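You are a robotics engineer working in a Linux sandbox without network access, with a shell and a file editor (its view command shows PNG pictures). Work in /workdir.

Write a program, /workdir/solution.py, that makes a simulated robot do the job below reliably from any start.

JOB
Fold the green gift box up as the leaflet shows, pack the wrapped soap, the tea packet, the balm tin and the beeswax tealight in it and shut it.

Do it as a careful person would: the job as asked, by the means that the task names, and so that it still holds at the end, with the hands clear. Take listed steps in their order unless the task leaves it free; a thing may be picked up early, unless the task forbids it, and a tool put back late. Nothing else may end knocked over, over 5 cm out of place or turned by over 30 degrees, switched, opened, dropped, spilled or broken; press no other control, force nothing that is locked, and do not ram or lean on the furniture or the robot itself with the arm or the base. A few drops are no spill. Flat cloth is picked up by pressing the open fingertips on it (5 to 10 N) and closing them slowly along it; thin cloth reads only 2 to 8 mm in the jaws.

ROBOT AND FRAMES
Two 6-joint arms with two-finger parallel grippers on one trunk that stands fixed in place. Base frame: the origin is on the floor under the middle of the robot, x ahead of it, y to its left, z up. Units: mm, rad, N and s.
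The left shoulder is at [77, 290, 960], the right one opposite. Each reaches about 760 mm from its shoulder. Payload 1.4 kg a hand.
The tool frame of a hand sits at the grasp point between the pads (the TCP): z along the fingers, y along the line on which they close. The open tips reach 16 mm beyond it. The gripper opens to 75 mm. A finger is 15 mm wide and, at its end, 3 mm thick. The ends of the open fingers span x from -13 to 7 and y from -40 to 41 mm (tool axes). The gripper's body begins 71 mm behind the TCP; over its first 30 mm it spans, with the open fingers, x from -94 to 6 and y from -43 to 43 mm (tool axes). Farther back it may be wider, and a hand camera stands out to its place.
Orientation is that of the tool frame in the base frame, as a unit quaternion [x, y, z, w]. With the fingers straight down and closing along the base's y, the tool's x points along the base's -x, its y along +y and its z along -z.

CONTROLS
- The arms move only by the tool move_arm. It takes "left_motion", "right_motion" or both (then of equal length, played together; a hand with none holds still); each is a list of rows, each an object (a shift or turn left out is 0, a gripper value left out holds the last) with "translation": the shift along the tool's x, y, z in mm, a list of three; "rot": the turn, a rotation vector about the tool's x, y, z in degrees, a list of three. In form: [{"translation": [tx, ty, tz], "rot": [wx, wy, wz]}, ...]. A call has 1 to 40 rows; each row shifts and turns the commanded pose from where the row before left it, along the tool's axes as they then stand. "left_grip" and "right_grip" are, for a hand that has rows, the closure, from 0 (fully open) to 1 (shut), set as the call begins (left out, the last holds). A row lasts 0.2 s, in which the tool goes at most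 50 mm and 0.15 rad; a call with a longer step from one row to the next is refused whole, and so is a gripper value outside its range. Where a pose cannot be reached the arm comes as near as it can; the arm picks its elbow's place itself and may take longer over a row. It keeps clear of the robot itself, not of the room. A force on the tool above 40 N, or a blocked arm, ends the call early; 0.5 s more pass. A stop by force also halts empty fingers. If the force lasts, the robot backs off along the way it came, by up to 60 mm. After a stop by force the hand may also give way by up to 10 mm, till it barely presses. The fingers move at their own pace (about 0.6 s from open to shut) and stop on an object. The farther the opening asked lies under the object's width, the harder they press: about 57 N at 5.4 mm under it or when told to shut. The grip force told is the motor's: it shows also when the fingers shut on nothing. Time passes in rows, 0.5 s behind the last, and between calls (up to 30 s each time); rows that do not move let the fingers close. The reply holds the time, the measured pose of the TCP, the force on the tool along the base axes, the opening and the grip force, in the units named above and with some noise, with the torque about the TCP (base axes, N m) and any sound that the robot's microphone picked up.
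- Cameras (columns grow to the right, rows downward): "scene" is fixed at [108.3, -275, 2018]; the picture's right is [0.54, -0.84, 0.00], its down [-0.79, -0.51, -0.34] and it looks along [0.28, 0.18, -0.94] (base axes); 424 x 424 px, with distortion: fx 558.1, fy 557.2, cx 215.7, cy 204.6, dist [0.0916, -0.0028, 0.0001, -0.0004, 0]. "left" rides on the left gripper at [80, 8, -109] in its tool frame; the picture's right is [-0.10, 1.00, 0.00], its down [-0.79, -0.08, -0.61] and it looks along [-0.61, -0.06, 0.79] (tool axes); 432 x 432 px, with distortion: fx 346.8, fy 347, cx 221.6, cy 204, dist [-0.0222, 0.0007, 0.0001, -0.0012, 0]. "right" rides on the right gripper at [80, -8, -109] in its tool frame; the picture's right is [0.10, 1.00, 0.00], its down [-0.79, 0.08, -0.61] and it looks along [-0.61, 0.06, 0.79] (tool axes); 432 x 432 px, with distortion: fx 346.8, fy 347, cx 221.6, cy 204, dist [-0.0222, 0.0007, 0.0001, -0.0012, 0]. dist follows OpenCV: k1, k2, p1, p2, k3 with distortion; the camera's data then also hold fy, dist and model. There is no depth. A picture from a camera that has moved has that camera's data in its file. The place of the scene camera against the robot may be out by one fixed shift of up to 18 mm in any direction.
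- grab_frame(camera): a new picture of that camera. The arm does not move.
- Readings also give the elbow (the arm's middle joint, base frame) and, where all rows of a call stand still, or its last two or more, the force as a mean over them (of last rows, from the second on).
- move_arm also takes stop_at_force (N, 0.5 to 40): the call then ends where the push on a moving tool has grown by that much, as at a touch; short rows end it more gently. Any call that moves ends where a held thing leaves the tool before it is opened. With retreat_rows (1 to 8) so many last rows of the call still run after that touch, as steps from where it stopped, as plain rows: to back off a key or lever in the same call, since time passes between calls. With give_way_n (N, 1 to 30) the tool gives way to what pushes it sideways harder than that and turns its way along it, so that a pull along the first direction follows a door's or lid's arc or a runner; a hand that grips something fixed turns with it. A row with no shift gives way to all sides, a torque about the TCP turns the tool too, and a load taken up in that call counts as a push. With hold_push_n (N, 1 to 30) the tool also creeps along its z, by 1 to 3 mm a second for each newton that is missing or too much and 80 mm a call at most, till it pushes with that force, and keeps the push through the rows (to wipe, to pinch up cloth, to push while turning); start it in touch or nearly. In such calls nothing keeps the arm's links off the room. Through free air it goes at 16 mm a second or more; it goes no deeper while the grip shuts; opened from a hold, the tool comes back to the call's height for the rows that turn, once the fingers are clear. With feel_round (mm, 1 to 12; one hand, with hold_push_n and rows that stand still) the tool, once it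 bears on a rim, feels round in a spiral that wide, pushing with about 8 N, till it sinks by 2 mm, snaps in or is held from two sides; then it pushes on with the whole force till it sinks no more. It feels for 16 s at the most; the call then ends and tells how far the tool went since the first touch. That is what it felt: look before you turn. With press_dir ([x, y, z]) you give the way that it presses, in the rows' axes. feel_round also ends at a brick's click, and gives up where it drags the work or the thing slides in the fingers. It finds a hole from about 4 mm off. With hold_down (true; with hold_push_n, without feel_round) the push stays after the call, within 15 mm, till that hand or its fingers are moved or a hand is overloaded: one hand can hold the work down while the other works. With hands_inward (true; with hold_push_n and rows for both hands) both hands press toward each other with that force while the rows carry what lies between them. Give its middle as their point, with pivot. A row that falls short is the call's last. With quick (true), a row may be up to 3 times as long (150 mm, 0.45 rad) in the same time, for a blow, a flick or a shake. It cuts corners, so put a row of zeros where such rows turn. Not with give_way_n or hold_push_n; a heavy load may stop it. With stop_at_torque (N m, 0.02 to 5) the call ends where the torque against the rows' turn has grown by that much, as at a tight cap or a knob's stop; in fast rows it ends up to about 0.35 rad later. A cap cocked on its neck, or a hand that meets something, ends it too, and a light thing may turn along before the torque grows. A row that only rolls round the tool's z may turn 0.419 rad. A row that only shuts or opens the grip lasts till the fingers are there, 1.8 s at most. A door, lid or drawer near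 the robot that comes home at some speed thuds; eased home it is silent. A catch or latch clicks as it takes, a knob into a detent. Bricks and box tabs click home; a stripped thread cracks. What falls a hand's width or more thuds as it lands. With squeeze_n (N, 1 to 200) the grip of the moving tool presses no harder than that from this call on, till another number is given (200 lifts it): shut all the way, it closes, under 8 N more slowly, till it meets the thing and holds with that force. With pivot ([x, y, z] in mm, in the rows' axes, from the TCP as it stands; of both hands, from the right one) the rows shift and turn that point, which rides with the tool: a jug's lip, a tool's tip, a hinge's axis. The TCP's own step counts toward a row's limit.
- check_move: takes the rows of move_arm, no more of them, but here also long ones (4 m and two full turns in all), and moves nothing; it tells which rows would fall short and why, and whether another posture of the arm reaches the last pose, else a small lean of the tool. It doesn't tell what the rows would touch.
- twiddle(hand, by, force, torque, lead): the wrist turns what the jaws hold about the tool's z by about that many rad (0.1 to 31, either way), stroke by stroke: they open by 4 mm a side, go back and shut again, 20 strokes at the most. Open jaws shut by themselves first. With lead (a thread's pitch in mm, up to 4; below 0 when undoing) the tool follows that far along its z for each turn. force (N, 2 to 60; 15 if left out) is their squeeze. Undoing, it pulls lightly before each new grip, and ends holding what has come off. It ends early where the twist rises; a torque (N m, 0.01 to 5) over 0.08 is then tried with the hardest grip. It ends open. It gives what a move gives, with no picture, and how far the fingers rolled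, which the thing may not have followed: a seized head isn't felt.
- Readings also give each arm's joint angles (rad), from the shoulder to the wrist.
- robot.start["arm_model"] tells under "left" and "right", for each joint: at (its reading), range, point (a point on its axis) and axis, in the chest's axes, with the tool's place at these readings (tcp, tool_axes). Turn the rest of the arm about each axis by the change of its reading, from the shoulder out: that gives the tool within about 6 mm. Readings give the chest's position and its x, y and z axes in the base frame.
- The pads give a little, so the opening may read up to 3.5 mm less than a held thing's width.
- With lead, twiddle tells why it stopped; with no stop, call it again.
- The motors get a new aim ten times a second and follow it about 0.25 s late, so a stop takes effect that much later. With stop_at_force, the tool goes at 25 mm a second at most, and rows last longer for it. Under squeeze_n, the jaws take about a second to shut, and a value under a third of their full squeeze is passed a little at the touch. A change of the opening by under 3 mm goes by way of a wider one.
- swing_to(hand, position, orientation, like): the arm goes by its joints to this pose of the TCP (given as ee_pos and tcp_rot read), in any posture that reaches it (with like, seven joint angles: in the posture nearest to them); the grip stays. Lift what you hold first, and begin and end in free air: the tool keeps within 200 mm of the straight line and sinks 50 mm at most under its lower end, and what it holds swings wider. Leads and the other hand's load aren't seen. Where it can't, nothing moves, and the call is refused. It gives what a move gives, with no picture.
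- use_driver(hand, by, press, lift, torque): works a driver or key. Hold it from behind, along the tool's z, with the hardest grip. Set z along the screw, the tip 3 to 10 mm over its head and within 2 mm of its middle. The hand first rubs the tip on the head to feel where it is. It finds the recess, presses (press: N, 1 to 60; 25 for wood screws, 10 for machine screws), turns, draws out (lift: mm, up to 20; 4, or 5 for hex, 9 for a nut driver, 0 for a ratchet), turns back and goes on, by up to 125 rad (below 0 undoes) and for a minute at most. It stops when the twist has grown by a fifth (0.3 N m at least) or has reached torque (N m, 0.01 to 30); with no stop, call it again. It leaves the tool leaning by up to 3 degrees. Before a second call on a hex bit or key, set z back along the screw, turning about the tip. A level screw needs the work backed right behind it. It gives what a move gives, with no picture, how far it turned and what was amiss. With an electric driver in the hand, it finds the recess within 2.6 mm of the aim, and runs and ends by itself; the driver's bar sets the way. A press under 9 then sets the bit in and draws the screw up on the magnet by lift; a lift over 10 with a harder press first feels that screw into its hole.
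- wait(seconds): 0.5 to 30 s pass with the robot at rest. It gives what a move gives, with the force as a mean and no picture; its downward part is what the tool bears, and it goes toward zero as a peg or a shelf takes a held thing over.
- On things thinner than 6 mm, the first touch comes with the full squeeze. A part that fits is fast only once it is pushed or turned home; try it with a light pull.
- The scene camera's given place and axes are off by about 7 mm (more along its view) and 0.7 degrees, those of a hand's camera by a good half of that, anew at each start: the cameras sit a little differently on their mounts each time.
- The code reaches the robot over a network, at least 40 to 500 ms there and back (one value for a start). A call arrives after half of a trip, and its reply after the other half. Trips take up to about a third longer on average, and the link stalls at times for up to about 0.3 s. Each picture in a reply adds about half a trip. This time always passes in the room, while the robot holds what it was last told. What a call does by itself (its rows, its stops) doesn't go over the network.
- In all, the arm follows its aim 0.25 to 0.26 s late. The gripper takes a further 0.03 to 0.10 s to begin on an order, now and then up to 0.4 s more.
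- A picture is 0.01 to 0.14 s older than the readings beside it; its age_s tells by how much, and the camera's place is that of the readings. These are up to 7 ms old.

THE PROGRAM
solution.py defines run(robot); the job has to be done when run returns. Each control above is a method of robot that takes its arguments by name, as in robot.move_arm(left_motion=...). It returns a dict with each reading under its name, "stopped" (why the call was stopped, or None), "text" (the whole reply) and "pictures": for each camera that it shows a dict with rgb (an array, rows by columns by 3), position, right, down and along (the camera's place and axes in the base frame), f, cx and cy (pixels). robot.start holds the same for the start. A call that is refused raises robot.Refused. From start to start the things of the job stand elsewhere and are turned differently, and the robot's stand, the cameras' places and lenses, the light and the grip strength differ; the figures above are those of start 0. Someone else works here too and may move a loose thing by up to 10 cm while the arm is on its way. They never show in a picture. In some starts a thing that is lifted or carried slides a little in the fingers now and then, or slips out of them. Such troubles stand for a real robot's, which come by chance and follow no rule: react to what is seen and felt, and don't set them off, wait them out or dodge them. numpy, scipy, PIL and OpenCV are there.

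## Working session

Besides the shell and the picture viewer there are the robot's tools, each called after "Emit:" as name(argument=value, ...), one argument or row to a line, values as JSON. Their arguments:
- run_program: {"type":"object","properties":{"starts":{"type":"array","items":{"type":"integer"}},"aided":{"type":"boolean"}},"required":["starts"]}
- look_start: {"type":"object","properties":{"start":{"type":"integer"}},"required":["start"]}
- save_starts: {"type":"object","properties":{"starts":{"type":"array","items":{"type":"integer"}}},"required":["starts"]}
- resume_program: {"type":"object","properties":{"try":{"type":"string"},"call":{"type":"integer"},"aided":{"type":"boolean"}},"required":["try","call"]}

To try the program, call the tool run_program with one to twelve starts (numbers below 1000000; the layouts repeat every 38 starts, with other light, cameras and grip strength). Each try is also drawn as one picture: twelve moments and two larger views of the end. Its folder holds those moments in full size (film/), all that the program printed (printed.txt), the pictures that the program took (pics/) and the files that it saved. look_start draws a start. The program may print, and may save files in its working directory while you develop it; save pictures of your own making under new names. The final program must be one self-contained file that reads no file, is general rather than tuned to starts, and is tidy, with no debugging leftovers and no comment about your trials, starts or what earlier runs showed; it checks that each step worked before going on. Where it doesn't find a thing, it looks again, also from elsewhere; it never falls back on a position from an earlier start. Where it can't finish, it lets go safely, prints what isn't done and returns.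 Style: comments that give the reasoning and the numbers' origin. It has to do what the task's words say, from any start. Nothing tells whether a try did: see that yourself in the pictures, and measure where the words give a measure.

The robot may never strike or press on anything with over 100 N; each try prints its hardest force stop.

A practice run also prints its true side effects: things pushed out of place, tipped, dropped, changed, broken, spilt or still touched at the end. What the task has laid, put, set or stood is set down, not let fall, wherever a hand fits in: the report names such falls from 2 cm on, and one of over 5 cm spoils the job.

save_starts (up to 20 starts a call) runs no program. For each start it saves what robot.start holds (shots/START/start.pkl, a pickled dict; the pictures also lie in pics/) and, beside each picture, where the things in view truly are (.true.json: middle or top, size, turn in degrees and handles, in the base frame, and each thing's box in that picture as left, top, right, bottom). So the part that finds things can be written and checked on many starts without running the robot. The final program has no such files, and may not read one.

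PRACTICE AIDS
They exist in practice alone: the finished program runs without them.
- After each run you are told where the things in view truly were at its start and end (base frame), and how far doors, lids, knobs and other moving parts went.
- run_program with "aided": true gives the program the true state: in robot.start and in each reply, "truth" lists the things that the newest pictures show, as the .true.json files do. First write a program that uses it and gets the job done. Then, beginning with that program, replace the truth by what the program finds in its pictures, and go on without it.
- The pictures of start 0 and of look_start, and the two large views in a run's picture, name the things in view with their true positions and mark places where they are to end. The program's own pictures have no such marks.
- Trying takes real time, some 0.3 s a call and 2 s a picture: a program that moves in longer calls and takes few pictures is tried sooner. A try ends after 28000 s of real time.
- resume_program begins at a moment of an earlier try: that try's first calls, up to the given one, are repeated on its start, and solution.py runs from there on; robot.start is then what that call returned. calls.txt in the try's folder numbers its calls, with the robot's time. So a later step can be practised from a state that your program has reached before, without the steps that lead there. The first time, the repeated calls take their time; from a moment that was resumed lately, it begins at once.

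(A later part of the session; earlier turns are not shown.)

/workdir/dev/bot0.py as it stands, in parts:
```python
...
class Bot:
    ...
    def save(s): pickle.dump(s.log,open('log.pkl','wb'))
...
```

Emit:
run_program(
  starts=[253,234],
  aided=false,
)

```text
start 253: the program ran to its end; ended at 2050 s after 938 calls; force stops 2, the hardest at 40 N; side effects: none; picture: runs/073_start253/film.png
truly, at the start (base frame, mm): green gift box middle [547.0, -211.0, 731.0], turned 28.0 degrees; wrapped soap middle [462.0, 228.0, 739.0], turned -86.0 degrees; green gift box inside top [546.0, -209.0, 733.0], turned 28.0 degrees; tea packet middle [555.0, 109.0, 739.0], turned -144.0 degrees; balm tin middle [575.0, 200.0, 739.0], turned 27.0 degrees; beeswax tealight middle [667.0, -5.0, 738.0], turned -14.0 degrees; green gift box left back ear middle [405.0, -182.0, 731.0], turned to 0.0 degrees (shut 90.0, open 0.0); green gift box left lid wing middle [371.0, -96.0, 731.0], turned to 0.0 degrees (shut 90.0, open 0.0); green gift box left side middle [450.0, -264.0, 731.0], turned to 0.0 degrees (shut 90.0, open 0.0); green gift box back wall middle [503.0, -128.0, 731.0], turned to -0.0 degrees (shut 90.0, open 0.0); green gift box lid middle [460.0, -51.0, 731.0], turned to -0.0 degrees (shut 90.0, open 0.0); green gift box lid flap middle [420.0, 23.0, 731.0], turned to 0.0 degrees (shut 90.0, open 0.0); green gift box left front ear middle [495.0, -347.0, 731.0], turned to -0.0 degrees (shut 90.0, open 0.0); green gift box right lid wing middle [547.0, 0.0, 731.0], turned to 0.0 degrees (shut 90.0, open 0.0); green gift box right back ear middle [600.0, -76.0, 731.0], turned to 0.0 degrees (shut 90.0, open 0.0); green gift box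 front wall middle [592.0, -293.0, 731.0], turned to -0.0 degrees (shut 90.0, open 0.0)
truly, at the end (base frame, mm): green gift box inside top [451.0, -43.0, 733.0], turned 20.0 degrees; mould tube middle [502.0, 370.0, 772.0], turned -90.0 degrees; mould tube middle [502.0, 445.0, 772.0], turned -90.0 degrees; green gift box left side middle [370.0, -74.0, 756.0], turned to 89.8 degrees (shut 90.0, open 0.0); green gift box wall top middle [474.0, -106.0, 780.0], turned to 92.7 degrees (shut 90.0, open 0.0); green gift box left lid wing middle [375.0, -67.0, 759.0], turned to 97.9 degrees (shut 90.0, open 0.0); mould tube middle [587.0, 370.0, 772.0], turned -90.0 degrees; green gift box front wall middle [475.0, -110.0, 756.0], turned to 89.4 degrees (shut 90.0, open 0.0); green gift box inner wall middle [473.0, -103.0, 756.0], turned to 87.1 degrees (shut 90.0, open 0.0); green gift box lid flap middle [471.0, -99.0, 754.0], turned to 83.7 degrees (shut 90.0, open 0.0); mould tube middle [587.0, 445.0, 772.0], turned -90.0 degrees; green gift box lid middle [449.0, -38.0, 777.0], turned to 95.3 degrees (shut 90.0, open 0.0); green gift box back wall middle [428.0, 22.0, 756.0], turned to 87.7 degrees (shut 90.0, open 0.0); pouring pan middle [472.0, 650.0, 737.0], turned -90.0 degrees; green gift box right lid wing middle [524.0, -13.0, 759.0], turned to 99.6 degrees (shut 90.0, open 0.0); green gift box right side middle [533.0, -15.0, 756.0], turned to 90.2 degrees (shut 90.0, open 0.0)
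truly, parts that move: green gift box left back ear turns from 90 (shut) to 0 (open) degrees: 0 at the start, -73.7 to 162.9 on the way, 89.7 at the end; green gift box left lid wing turns from 90 (shut) to 0 (open) degrees: 0 at the start, 0 to 169.2 on the way, 97.9 at the end; green gift box left side turns from 90 (shut) to 0 (open) degrees: 0 at the start, 0 to 159.5 on the way, 89.8 at the end; green gift box back wall turns from 90 (shut) to 0 (open) degrees: -0 at the start, -3.8 to 90.6 on the way, 87.7 at the end; green gift box lid turns from 90 (shut) to 0 (open) degrees: -0 at the start, -0.2 to 95.3 on the way, 95.3 at the end; green gift box lid flap turns from 90 (shut) to 0 (open) degrees: 0 at the start, 0 to 115 on the way, 83.7 at the end; green gift box left front ear turns from 90 (shut) to 0 (open) degrees: -0 at the start, -73.8 to 162 on the way, 89.6 at the end; green gift box right lid wing turns from 90 (shut) to 0 (open) degrees: 0 at the start, 0 to 172 on the way, 99.6 at the end
The box does not show under the soap, which goes back to where it lay.
The box is folded, packed and shut.

start 234: the program ran to its end; ended at 1439 s after 737 calls; force stops 3, the hardest at 40 N; side effects: none; picture: runs/073_start234/film.png
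truly, at the start (base frame, mm): green gift box middle [529.0, -220.0, 731.0], turned 33.0 degrees; wrapped soap middle [527.0, 246.0, 739.0], turned -72.0 degrees; green gift box inside top [528.0, -219.0, 733.0], turned 33.0 degrees; tea packet middle [450.0, 125.0, 739.0], turned 156.0 degrees; balm tin middle [652.0, 145.0, 739.0], turned -149.0 degrees; beeswax tealight middle [619.0, 287.0, 738.0], turned -73.0 degrees; mould tube middle [452.0, 545.0, 772.0], turned -90.0 degrees; mould tube middle [452.0, 470.0, 772.0], turned -90.0 degrees; mould tube middle [537.0, 545.0, 772.0], turned -90.0 degrees; mould tube middle [537.0, 470.0, 772.0], turned -90.0 degrees; green gift box left lid wing middle [344.0, -120.0, 731.0], turned to 0.0 degrees (shut 90.0, open 0.0); pouring pan middle [422.0, 750.0, 737.0], turned -90.0 degrees; green gift box left back ear middle [385.0, -202.0, 731.0], turned to 0.0 degrees (shut 90.0, open 0.0); green gift box lid flap middle [384.0, 3.0, 731.0], turned to 0.0 degrees (shut 90.0, open 0.0); green gift box lid middle [430.0, -67.0, 731.0], turned to -0.0 degrees (shut 90.0, open 0.0); wick bar middle [502.0, 750.0, 736.0], turned -90.0 degrees
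truly, at the end (base frame, mm): green gift box middle [429.0, -119.0, 731.0], turned 15.0 degrees; green gift box inside top [429.0, -117.0, 733.0], turned 15.0 degrees; green gift box left front ear middle [391.0, -198.0, 756.0], turned to 89.6 degrees (shut 90.0, open 0.0); green gift box wall top middle [447.0, -182.0, 781.0], turned to 88.4 degrees (shut 90.0, open 0.0); green gift box left side middle [346.0, -142.0, 756.0], turned to 89.8 degrees (shut 90.0, open 0.0); green gift box left lid wing middle [349.0, -136.0, 759.0], turned to 91.7 degrees (shut 90.0, open 0.0); mould tube middle [452.0, 470.0, 772.0], turned -90.0 degrees; green gift box front wall middle [448.0, -186.0, 756.0], turned to 89.4 degrees (shut 90.0, open 0.0); green gift box inner wall middle [446.0, -179.0, 757.0], turned to 90.8 degrees (shut 90.0, open 0.0); green gift box lid flap middle [444.0, -174.0, 754.0], turned to 84.3 degrees (shut 90.0, open 0.0); green gift box lid middle [427.0, -112.0, 777.0], turned to 95.3 degrees (shut 90.0, open 0.0); mould tube middle [452.0, 545.0, 772.0], turned -90.0 degrees; green gift box left back ear middle [355.0, -71.0, 756.0], turned to 89.4 degrees (shut 90.0, open 0.0); mould tube middle [537.0, 470.0, 772.0], turned -90.0 degrees; green gift box back wall middle [410.0, -51.0, 756.0], turned to 87.6 degrees (shut 90.0, open 0.0); green gift box right side middle [512.0, -96.0, 756.0], turned to 90.5 degrees (shut 90.0, open 0.0)
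truly, parts that move: green gift box left lid wing turns from 90 (shut) to 0 (open) degrees: 0 at the start, 0 to 161.7 on the way, 91.7 at the end; green gift box left back ear turns from 90 (shut) to 0 (open) degrees: 0 at the start, -74.6 to 163 on the way, 89.4 at the end; green gift box lid flap turns from 90 (shut) to 0 (open) degrees: 0 at the start, 0 to 111.8 on the way, 84.3 at the end; green gift box lid turns from 90 (shut) to 0 (open) degrees: -0 at the start, -0.2 to 95.4 on the way, 95.3 at the end; green gift box left side turns from 90 (shut) to 0 (open) degrees: 0 at the start, 0 to 159.6 on the way, 89.8 at the end; green gift box left front ear turns from 90 (shut) to 0 (open) degrees: -0 at the start, -74.6 to 161.3 on the way, 89.6 at the end; green gift box front wall turns from 90 (shut) to 0 (open) degrees: -0 at the start, -0 to 90.7 on the way, 89.4 at the end; green gift box wall top turns from 90 (shut) to 0 (open) degrees: -0 at the start, -0.1 to 152.1 on the way, 88.4 at the end
Trouble: stopped in row 5 (left hand): the force on the tool passed its limit at 40 N (the readings are from after the stop)
The box is folded, packed and shut.
```

View /workdir/runs/073_start253/film.png

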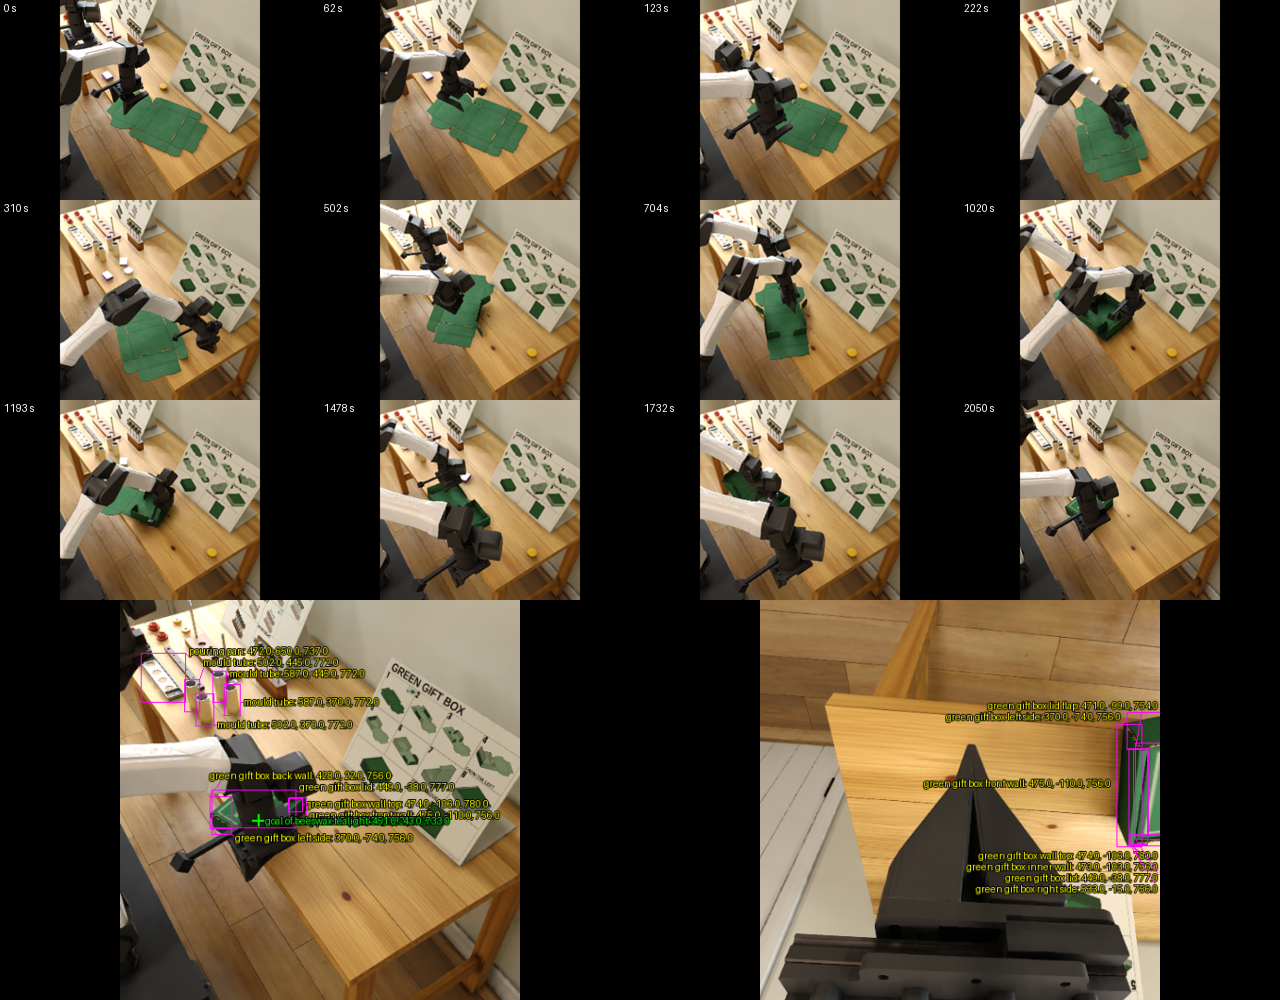

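View /workdir/runs/073_start234/film.png

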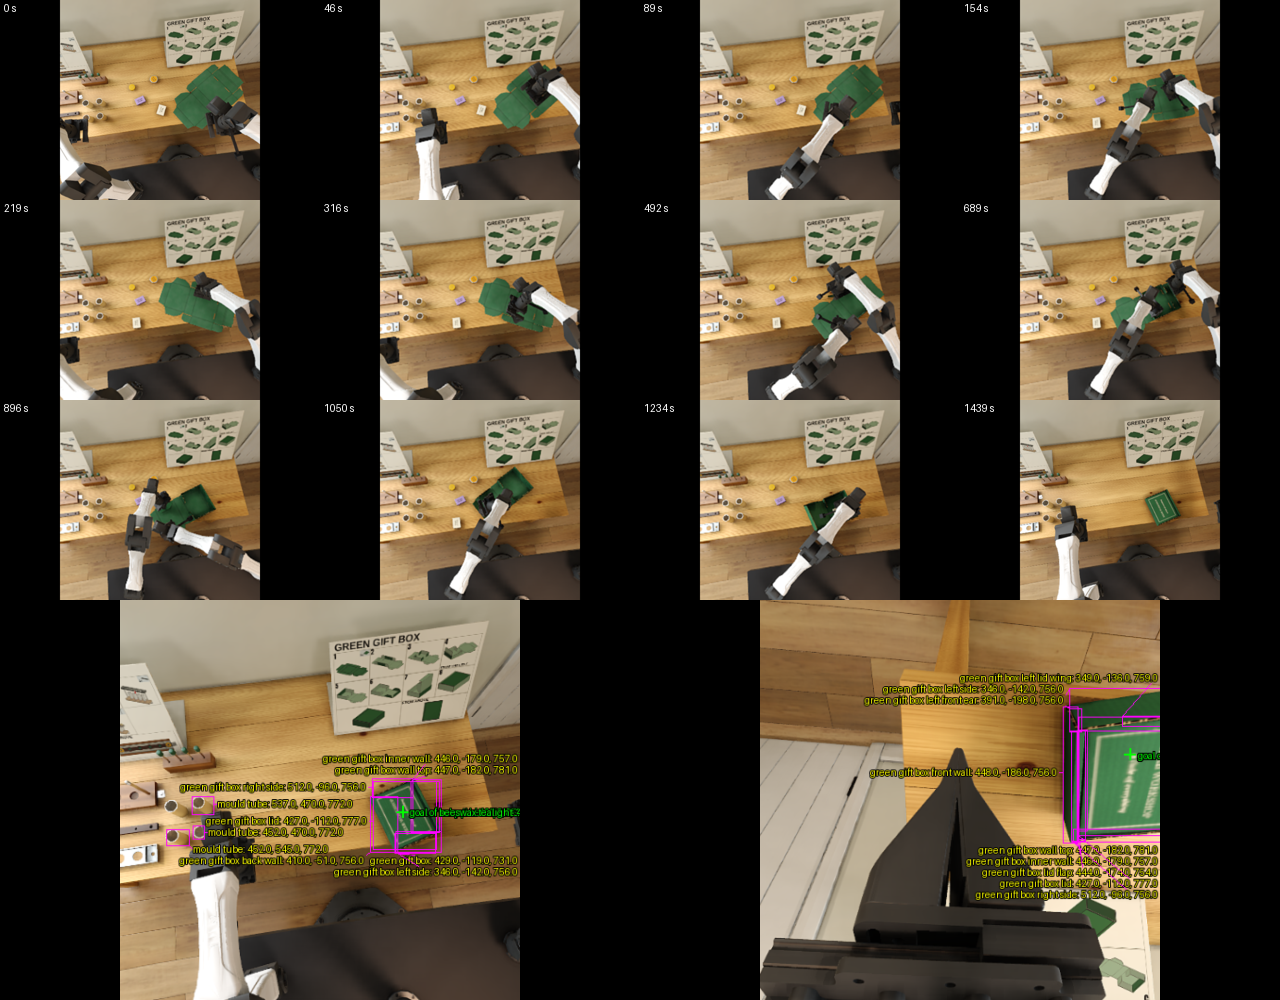

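```bash
cd /workdir; for s in 253 234; do echo "== $s"; cat runs/073_start$s/printed.txt | cut -c1-220 | tail -20; ls runs/073_start$s/pics | grep -v json | tail -45 | tr '\n' ' '; echo; done; cmp solution.py runs/073_start253/solution.py && echo same
```

```text
== 253
The box does not show under the soap, which goes back to where it lay.
The box is folded, packed and shut.
687_left.png 688_right.png 690_left.png 709_left.png 710_right.png 712_left.png 729_left.png 730_right.png 732_right.png 746_left.png 747_right.png 749_left.png 766_left.png 767_right.png 769_right.png 784_left.png 785_right.png 787_left.png 800_left.png 809_left.png 812_left.png 828_left.png 839_left.png 842_left.png 843_right.png 845_left.png 867_left.png 870_left.png 893_left.png 896_left.png 910_left.png 920_left.png 923_right.png 933_right.png 943_right.png 946_left.png 947_right.png 949_right.png 986_left.png 987_right.png 989_left.png 994_left.png 995_right.png 998_left.png 999_right.png 
== 234
Trouble: stopped in row 5 (left hand): the force on the tool passed its limit at 40 N (the readings are from after the stop)
The box is folded, packed and shut.
508_left.png 509_right.png 511_left.png 529_left.png 530_right.png 533_right.png 551_left.png 552_right.png 554_left.png 573_left.png 574_right.png 576_left.png 596_left.png 597_right.png 600_right.png 612_left.png 613_right.png 615_left.png 632_left.png 633_right.png 635_right.png 647_left.png 648_right.png 650_left.png 663_left.png 673_left.png 676_left.png 685_left.png 694_left.png 697_left.png 711_left.png 721_left.png 724_left.png 738_left.png 748_left.png 751_left.png 752_right.png 755_left.png 756_right.png 758_right.png 785_left.png 786_right.png 788_right.png 792_left.png 793_right.png 
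same
```

```bash
cd /workdir; python3 - <<'E'
import glob,os
from PIL import Image, ImageDraw
for s in (253,234):
    fs=sorted(glob.glob(f'runs/073_start{s}/pics/*.png'),key=lambda p:int(os.path.basename(p).split('_')[0]))
    fs=fs[-27:-3]
    M=Image.new('RGB',(6*260,4*260))
    for i,f in enumerate(fs):
        im=Image.open(f).convert('RGB').resize((260,260)); ImageDraw.Draw(im).text((3,3),os.path.basename(f),fill=(255,255,0)); M.paste(im,((i%6)*260,(i//6)*260))
    M.save(f'/tmp/last_{s}.png')
E
```

```text
(no output)
```

View /tmp/last_253.png

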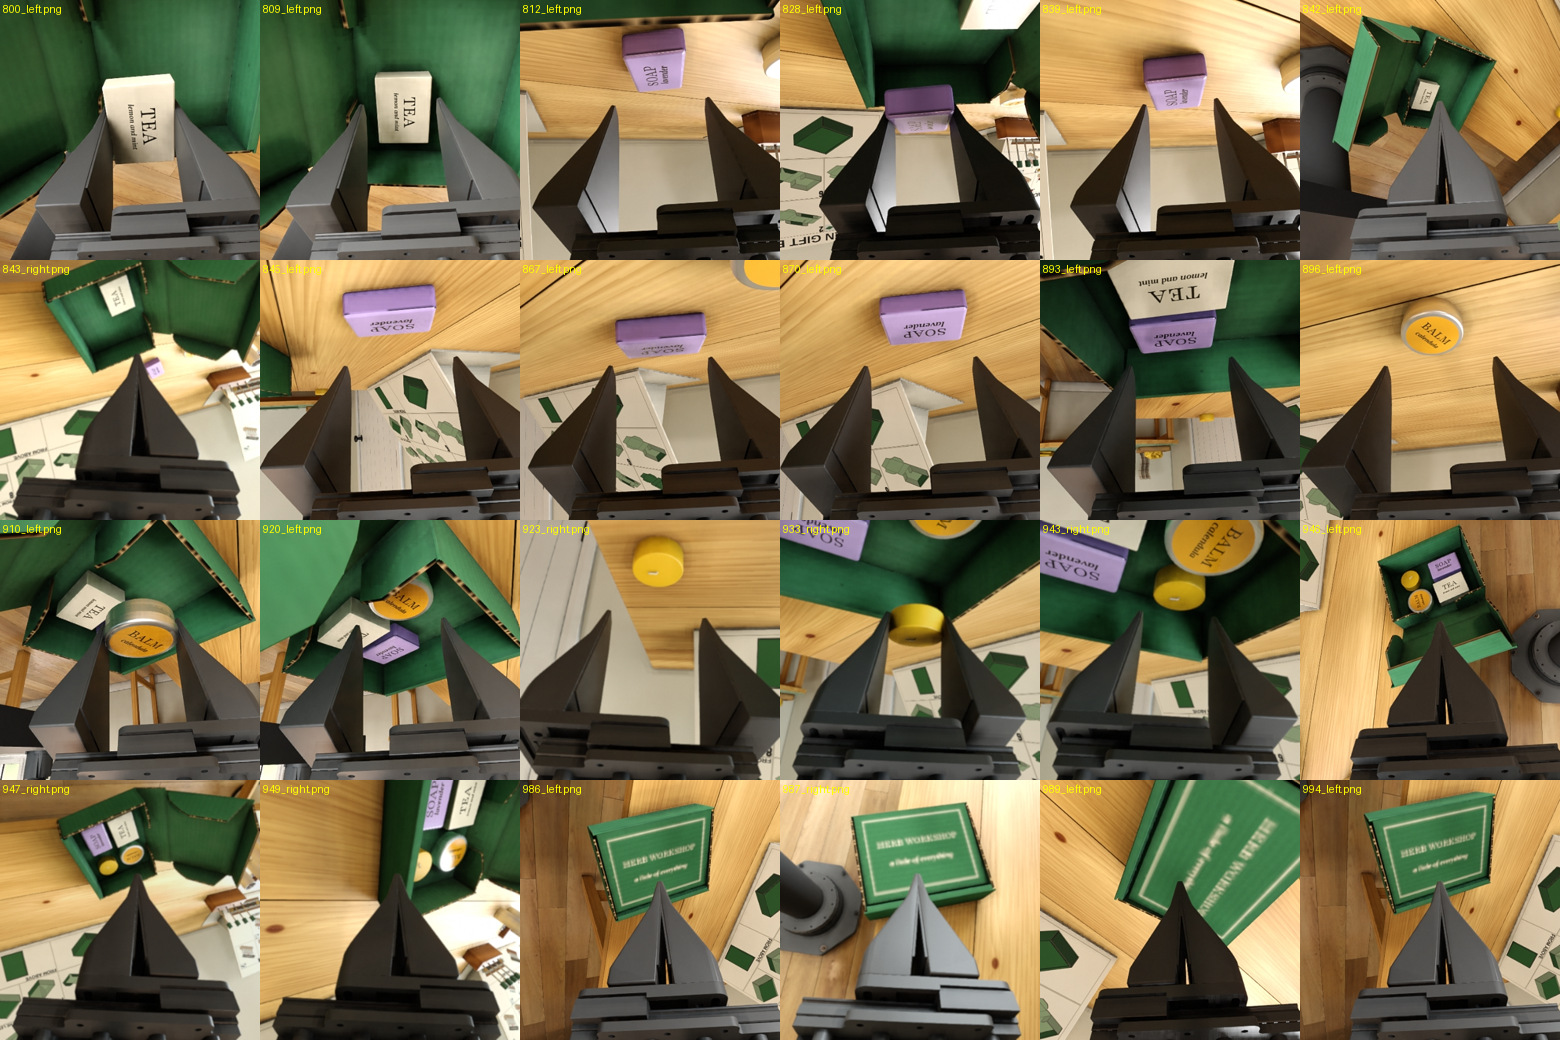

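View /tmp/last_234.png

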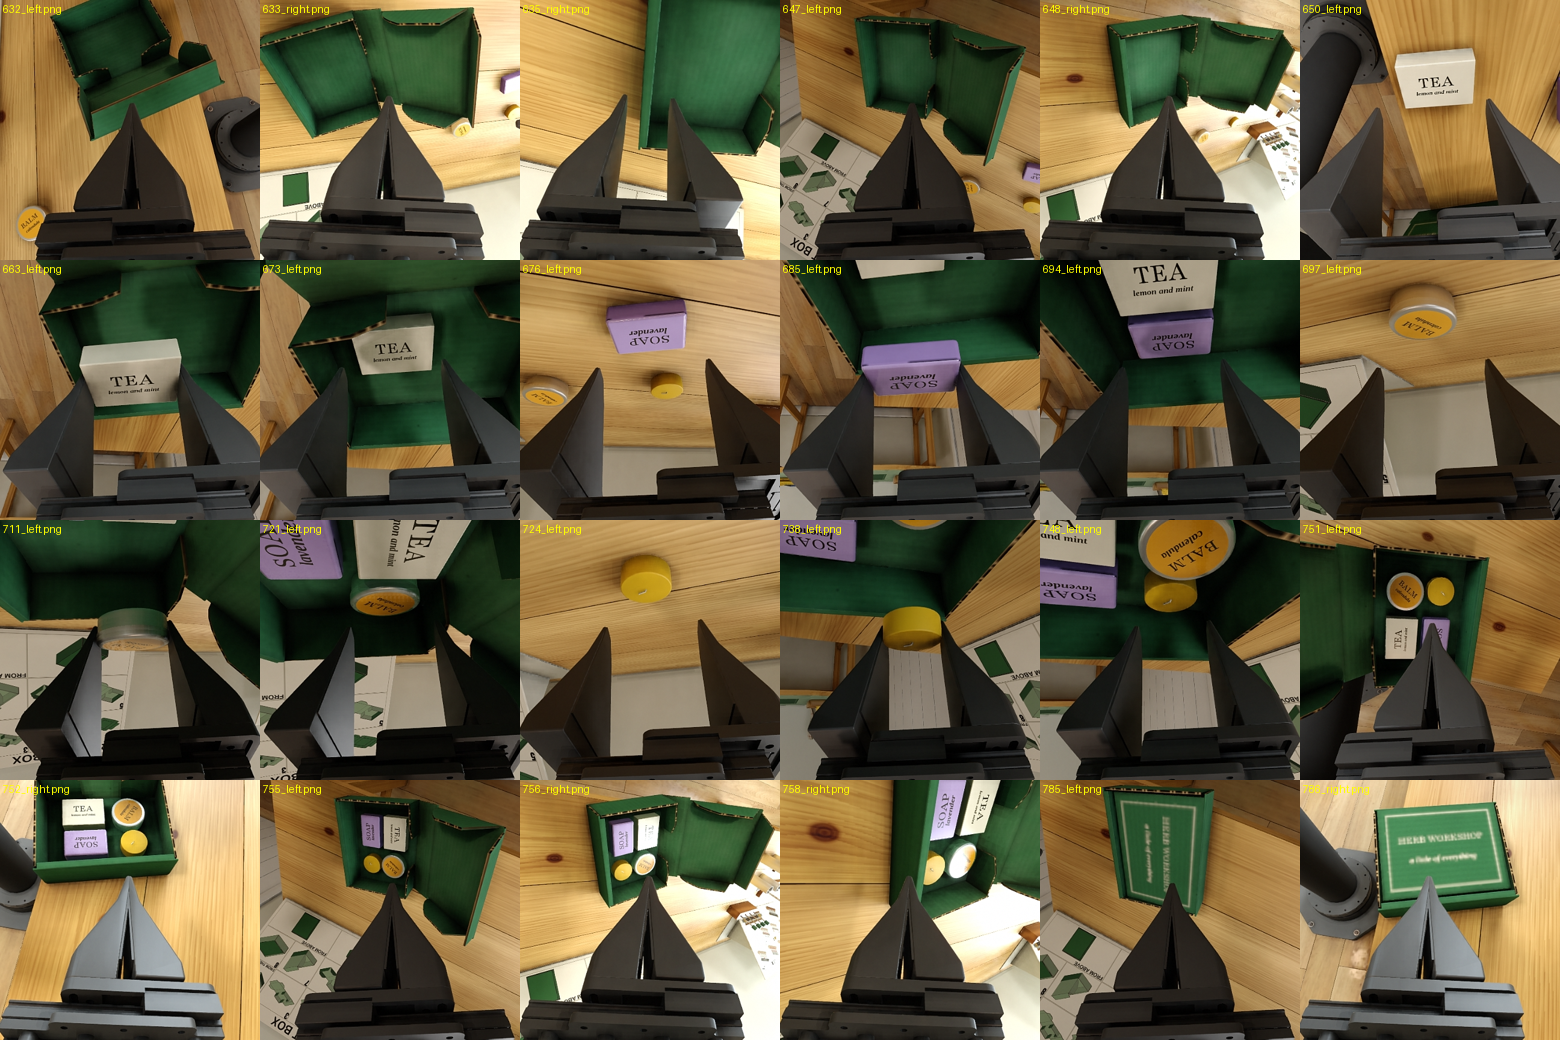

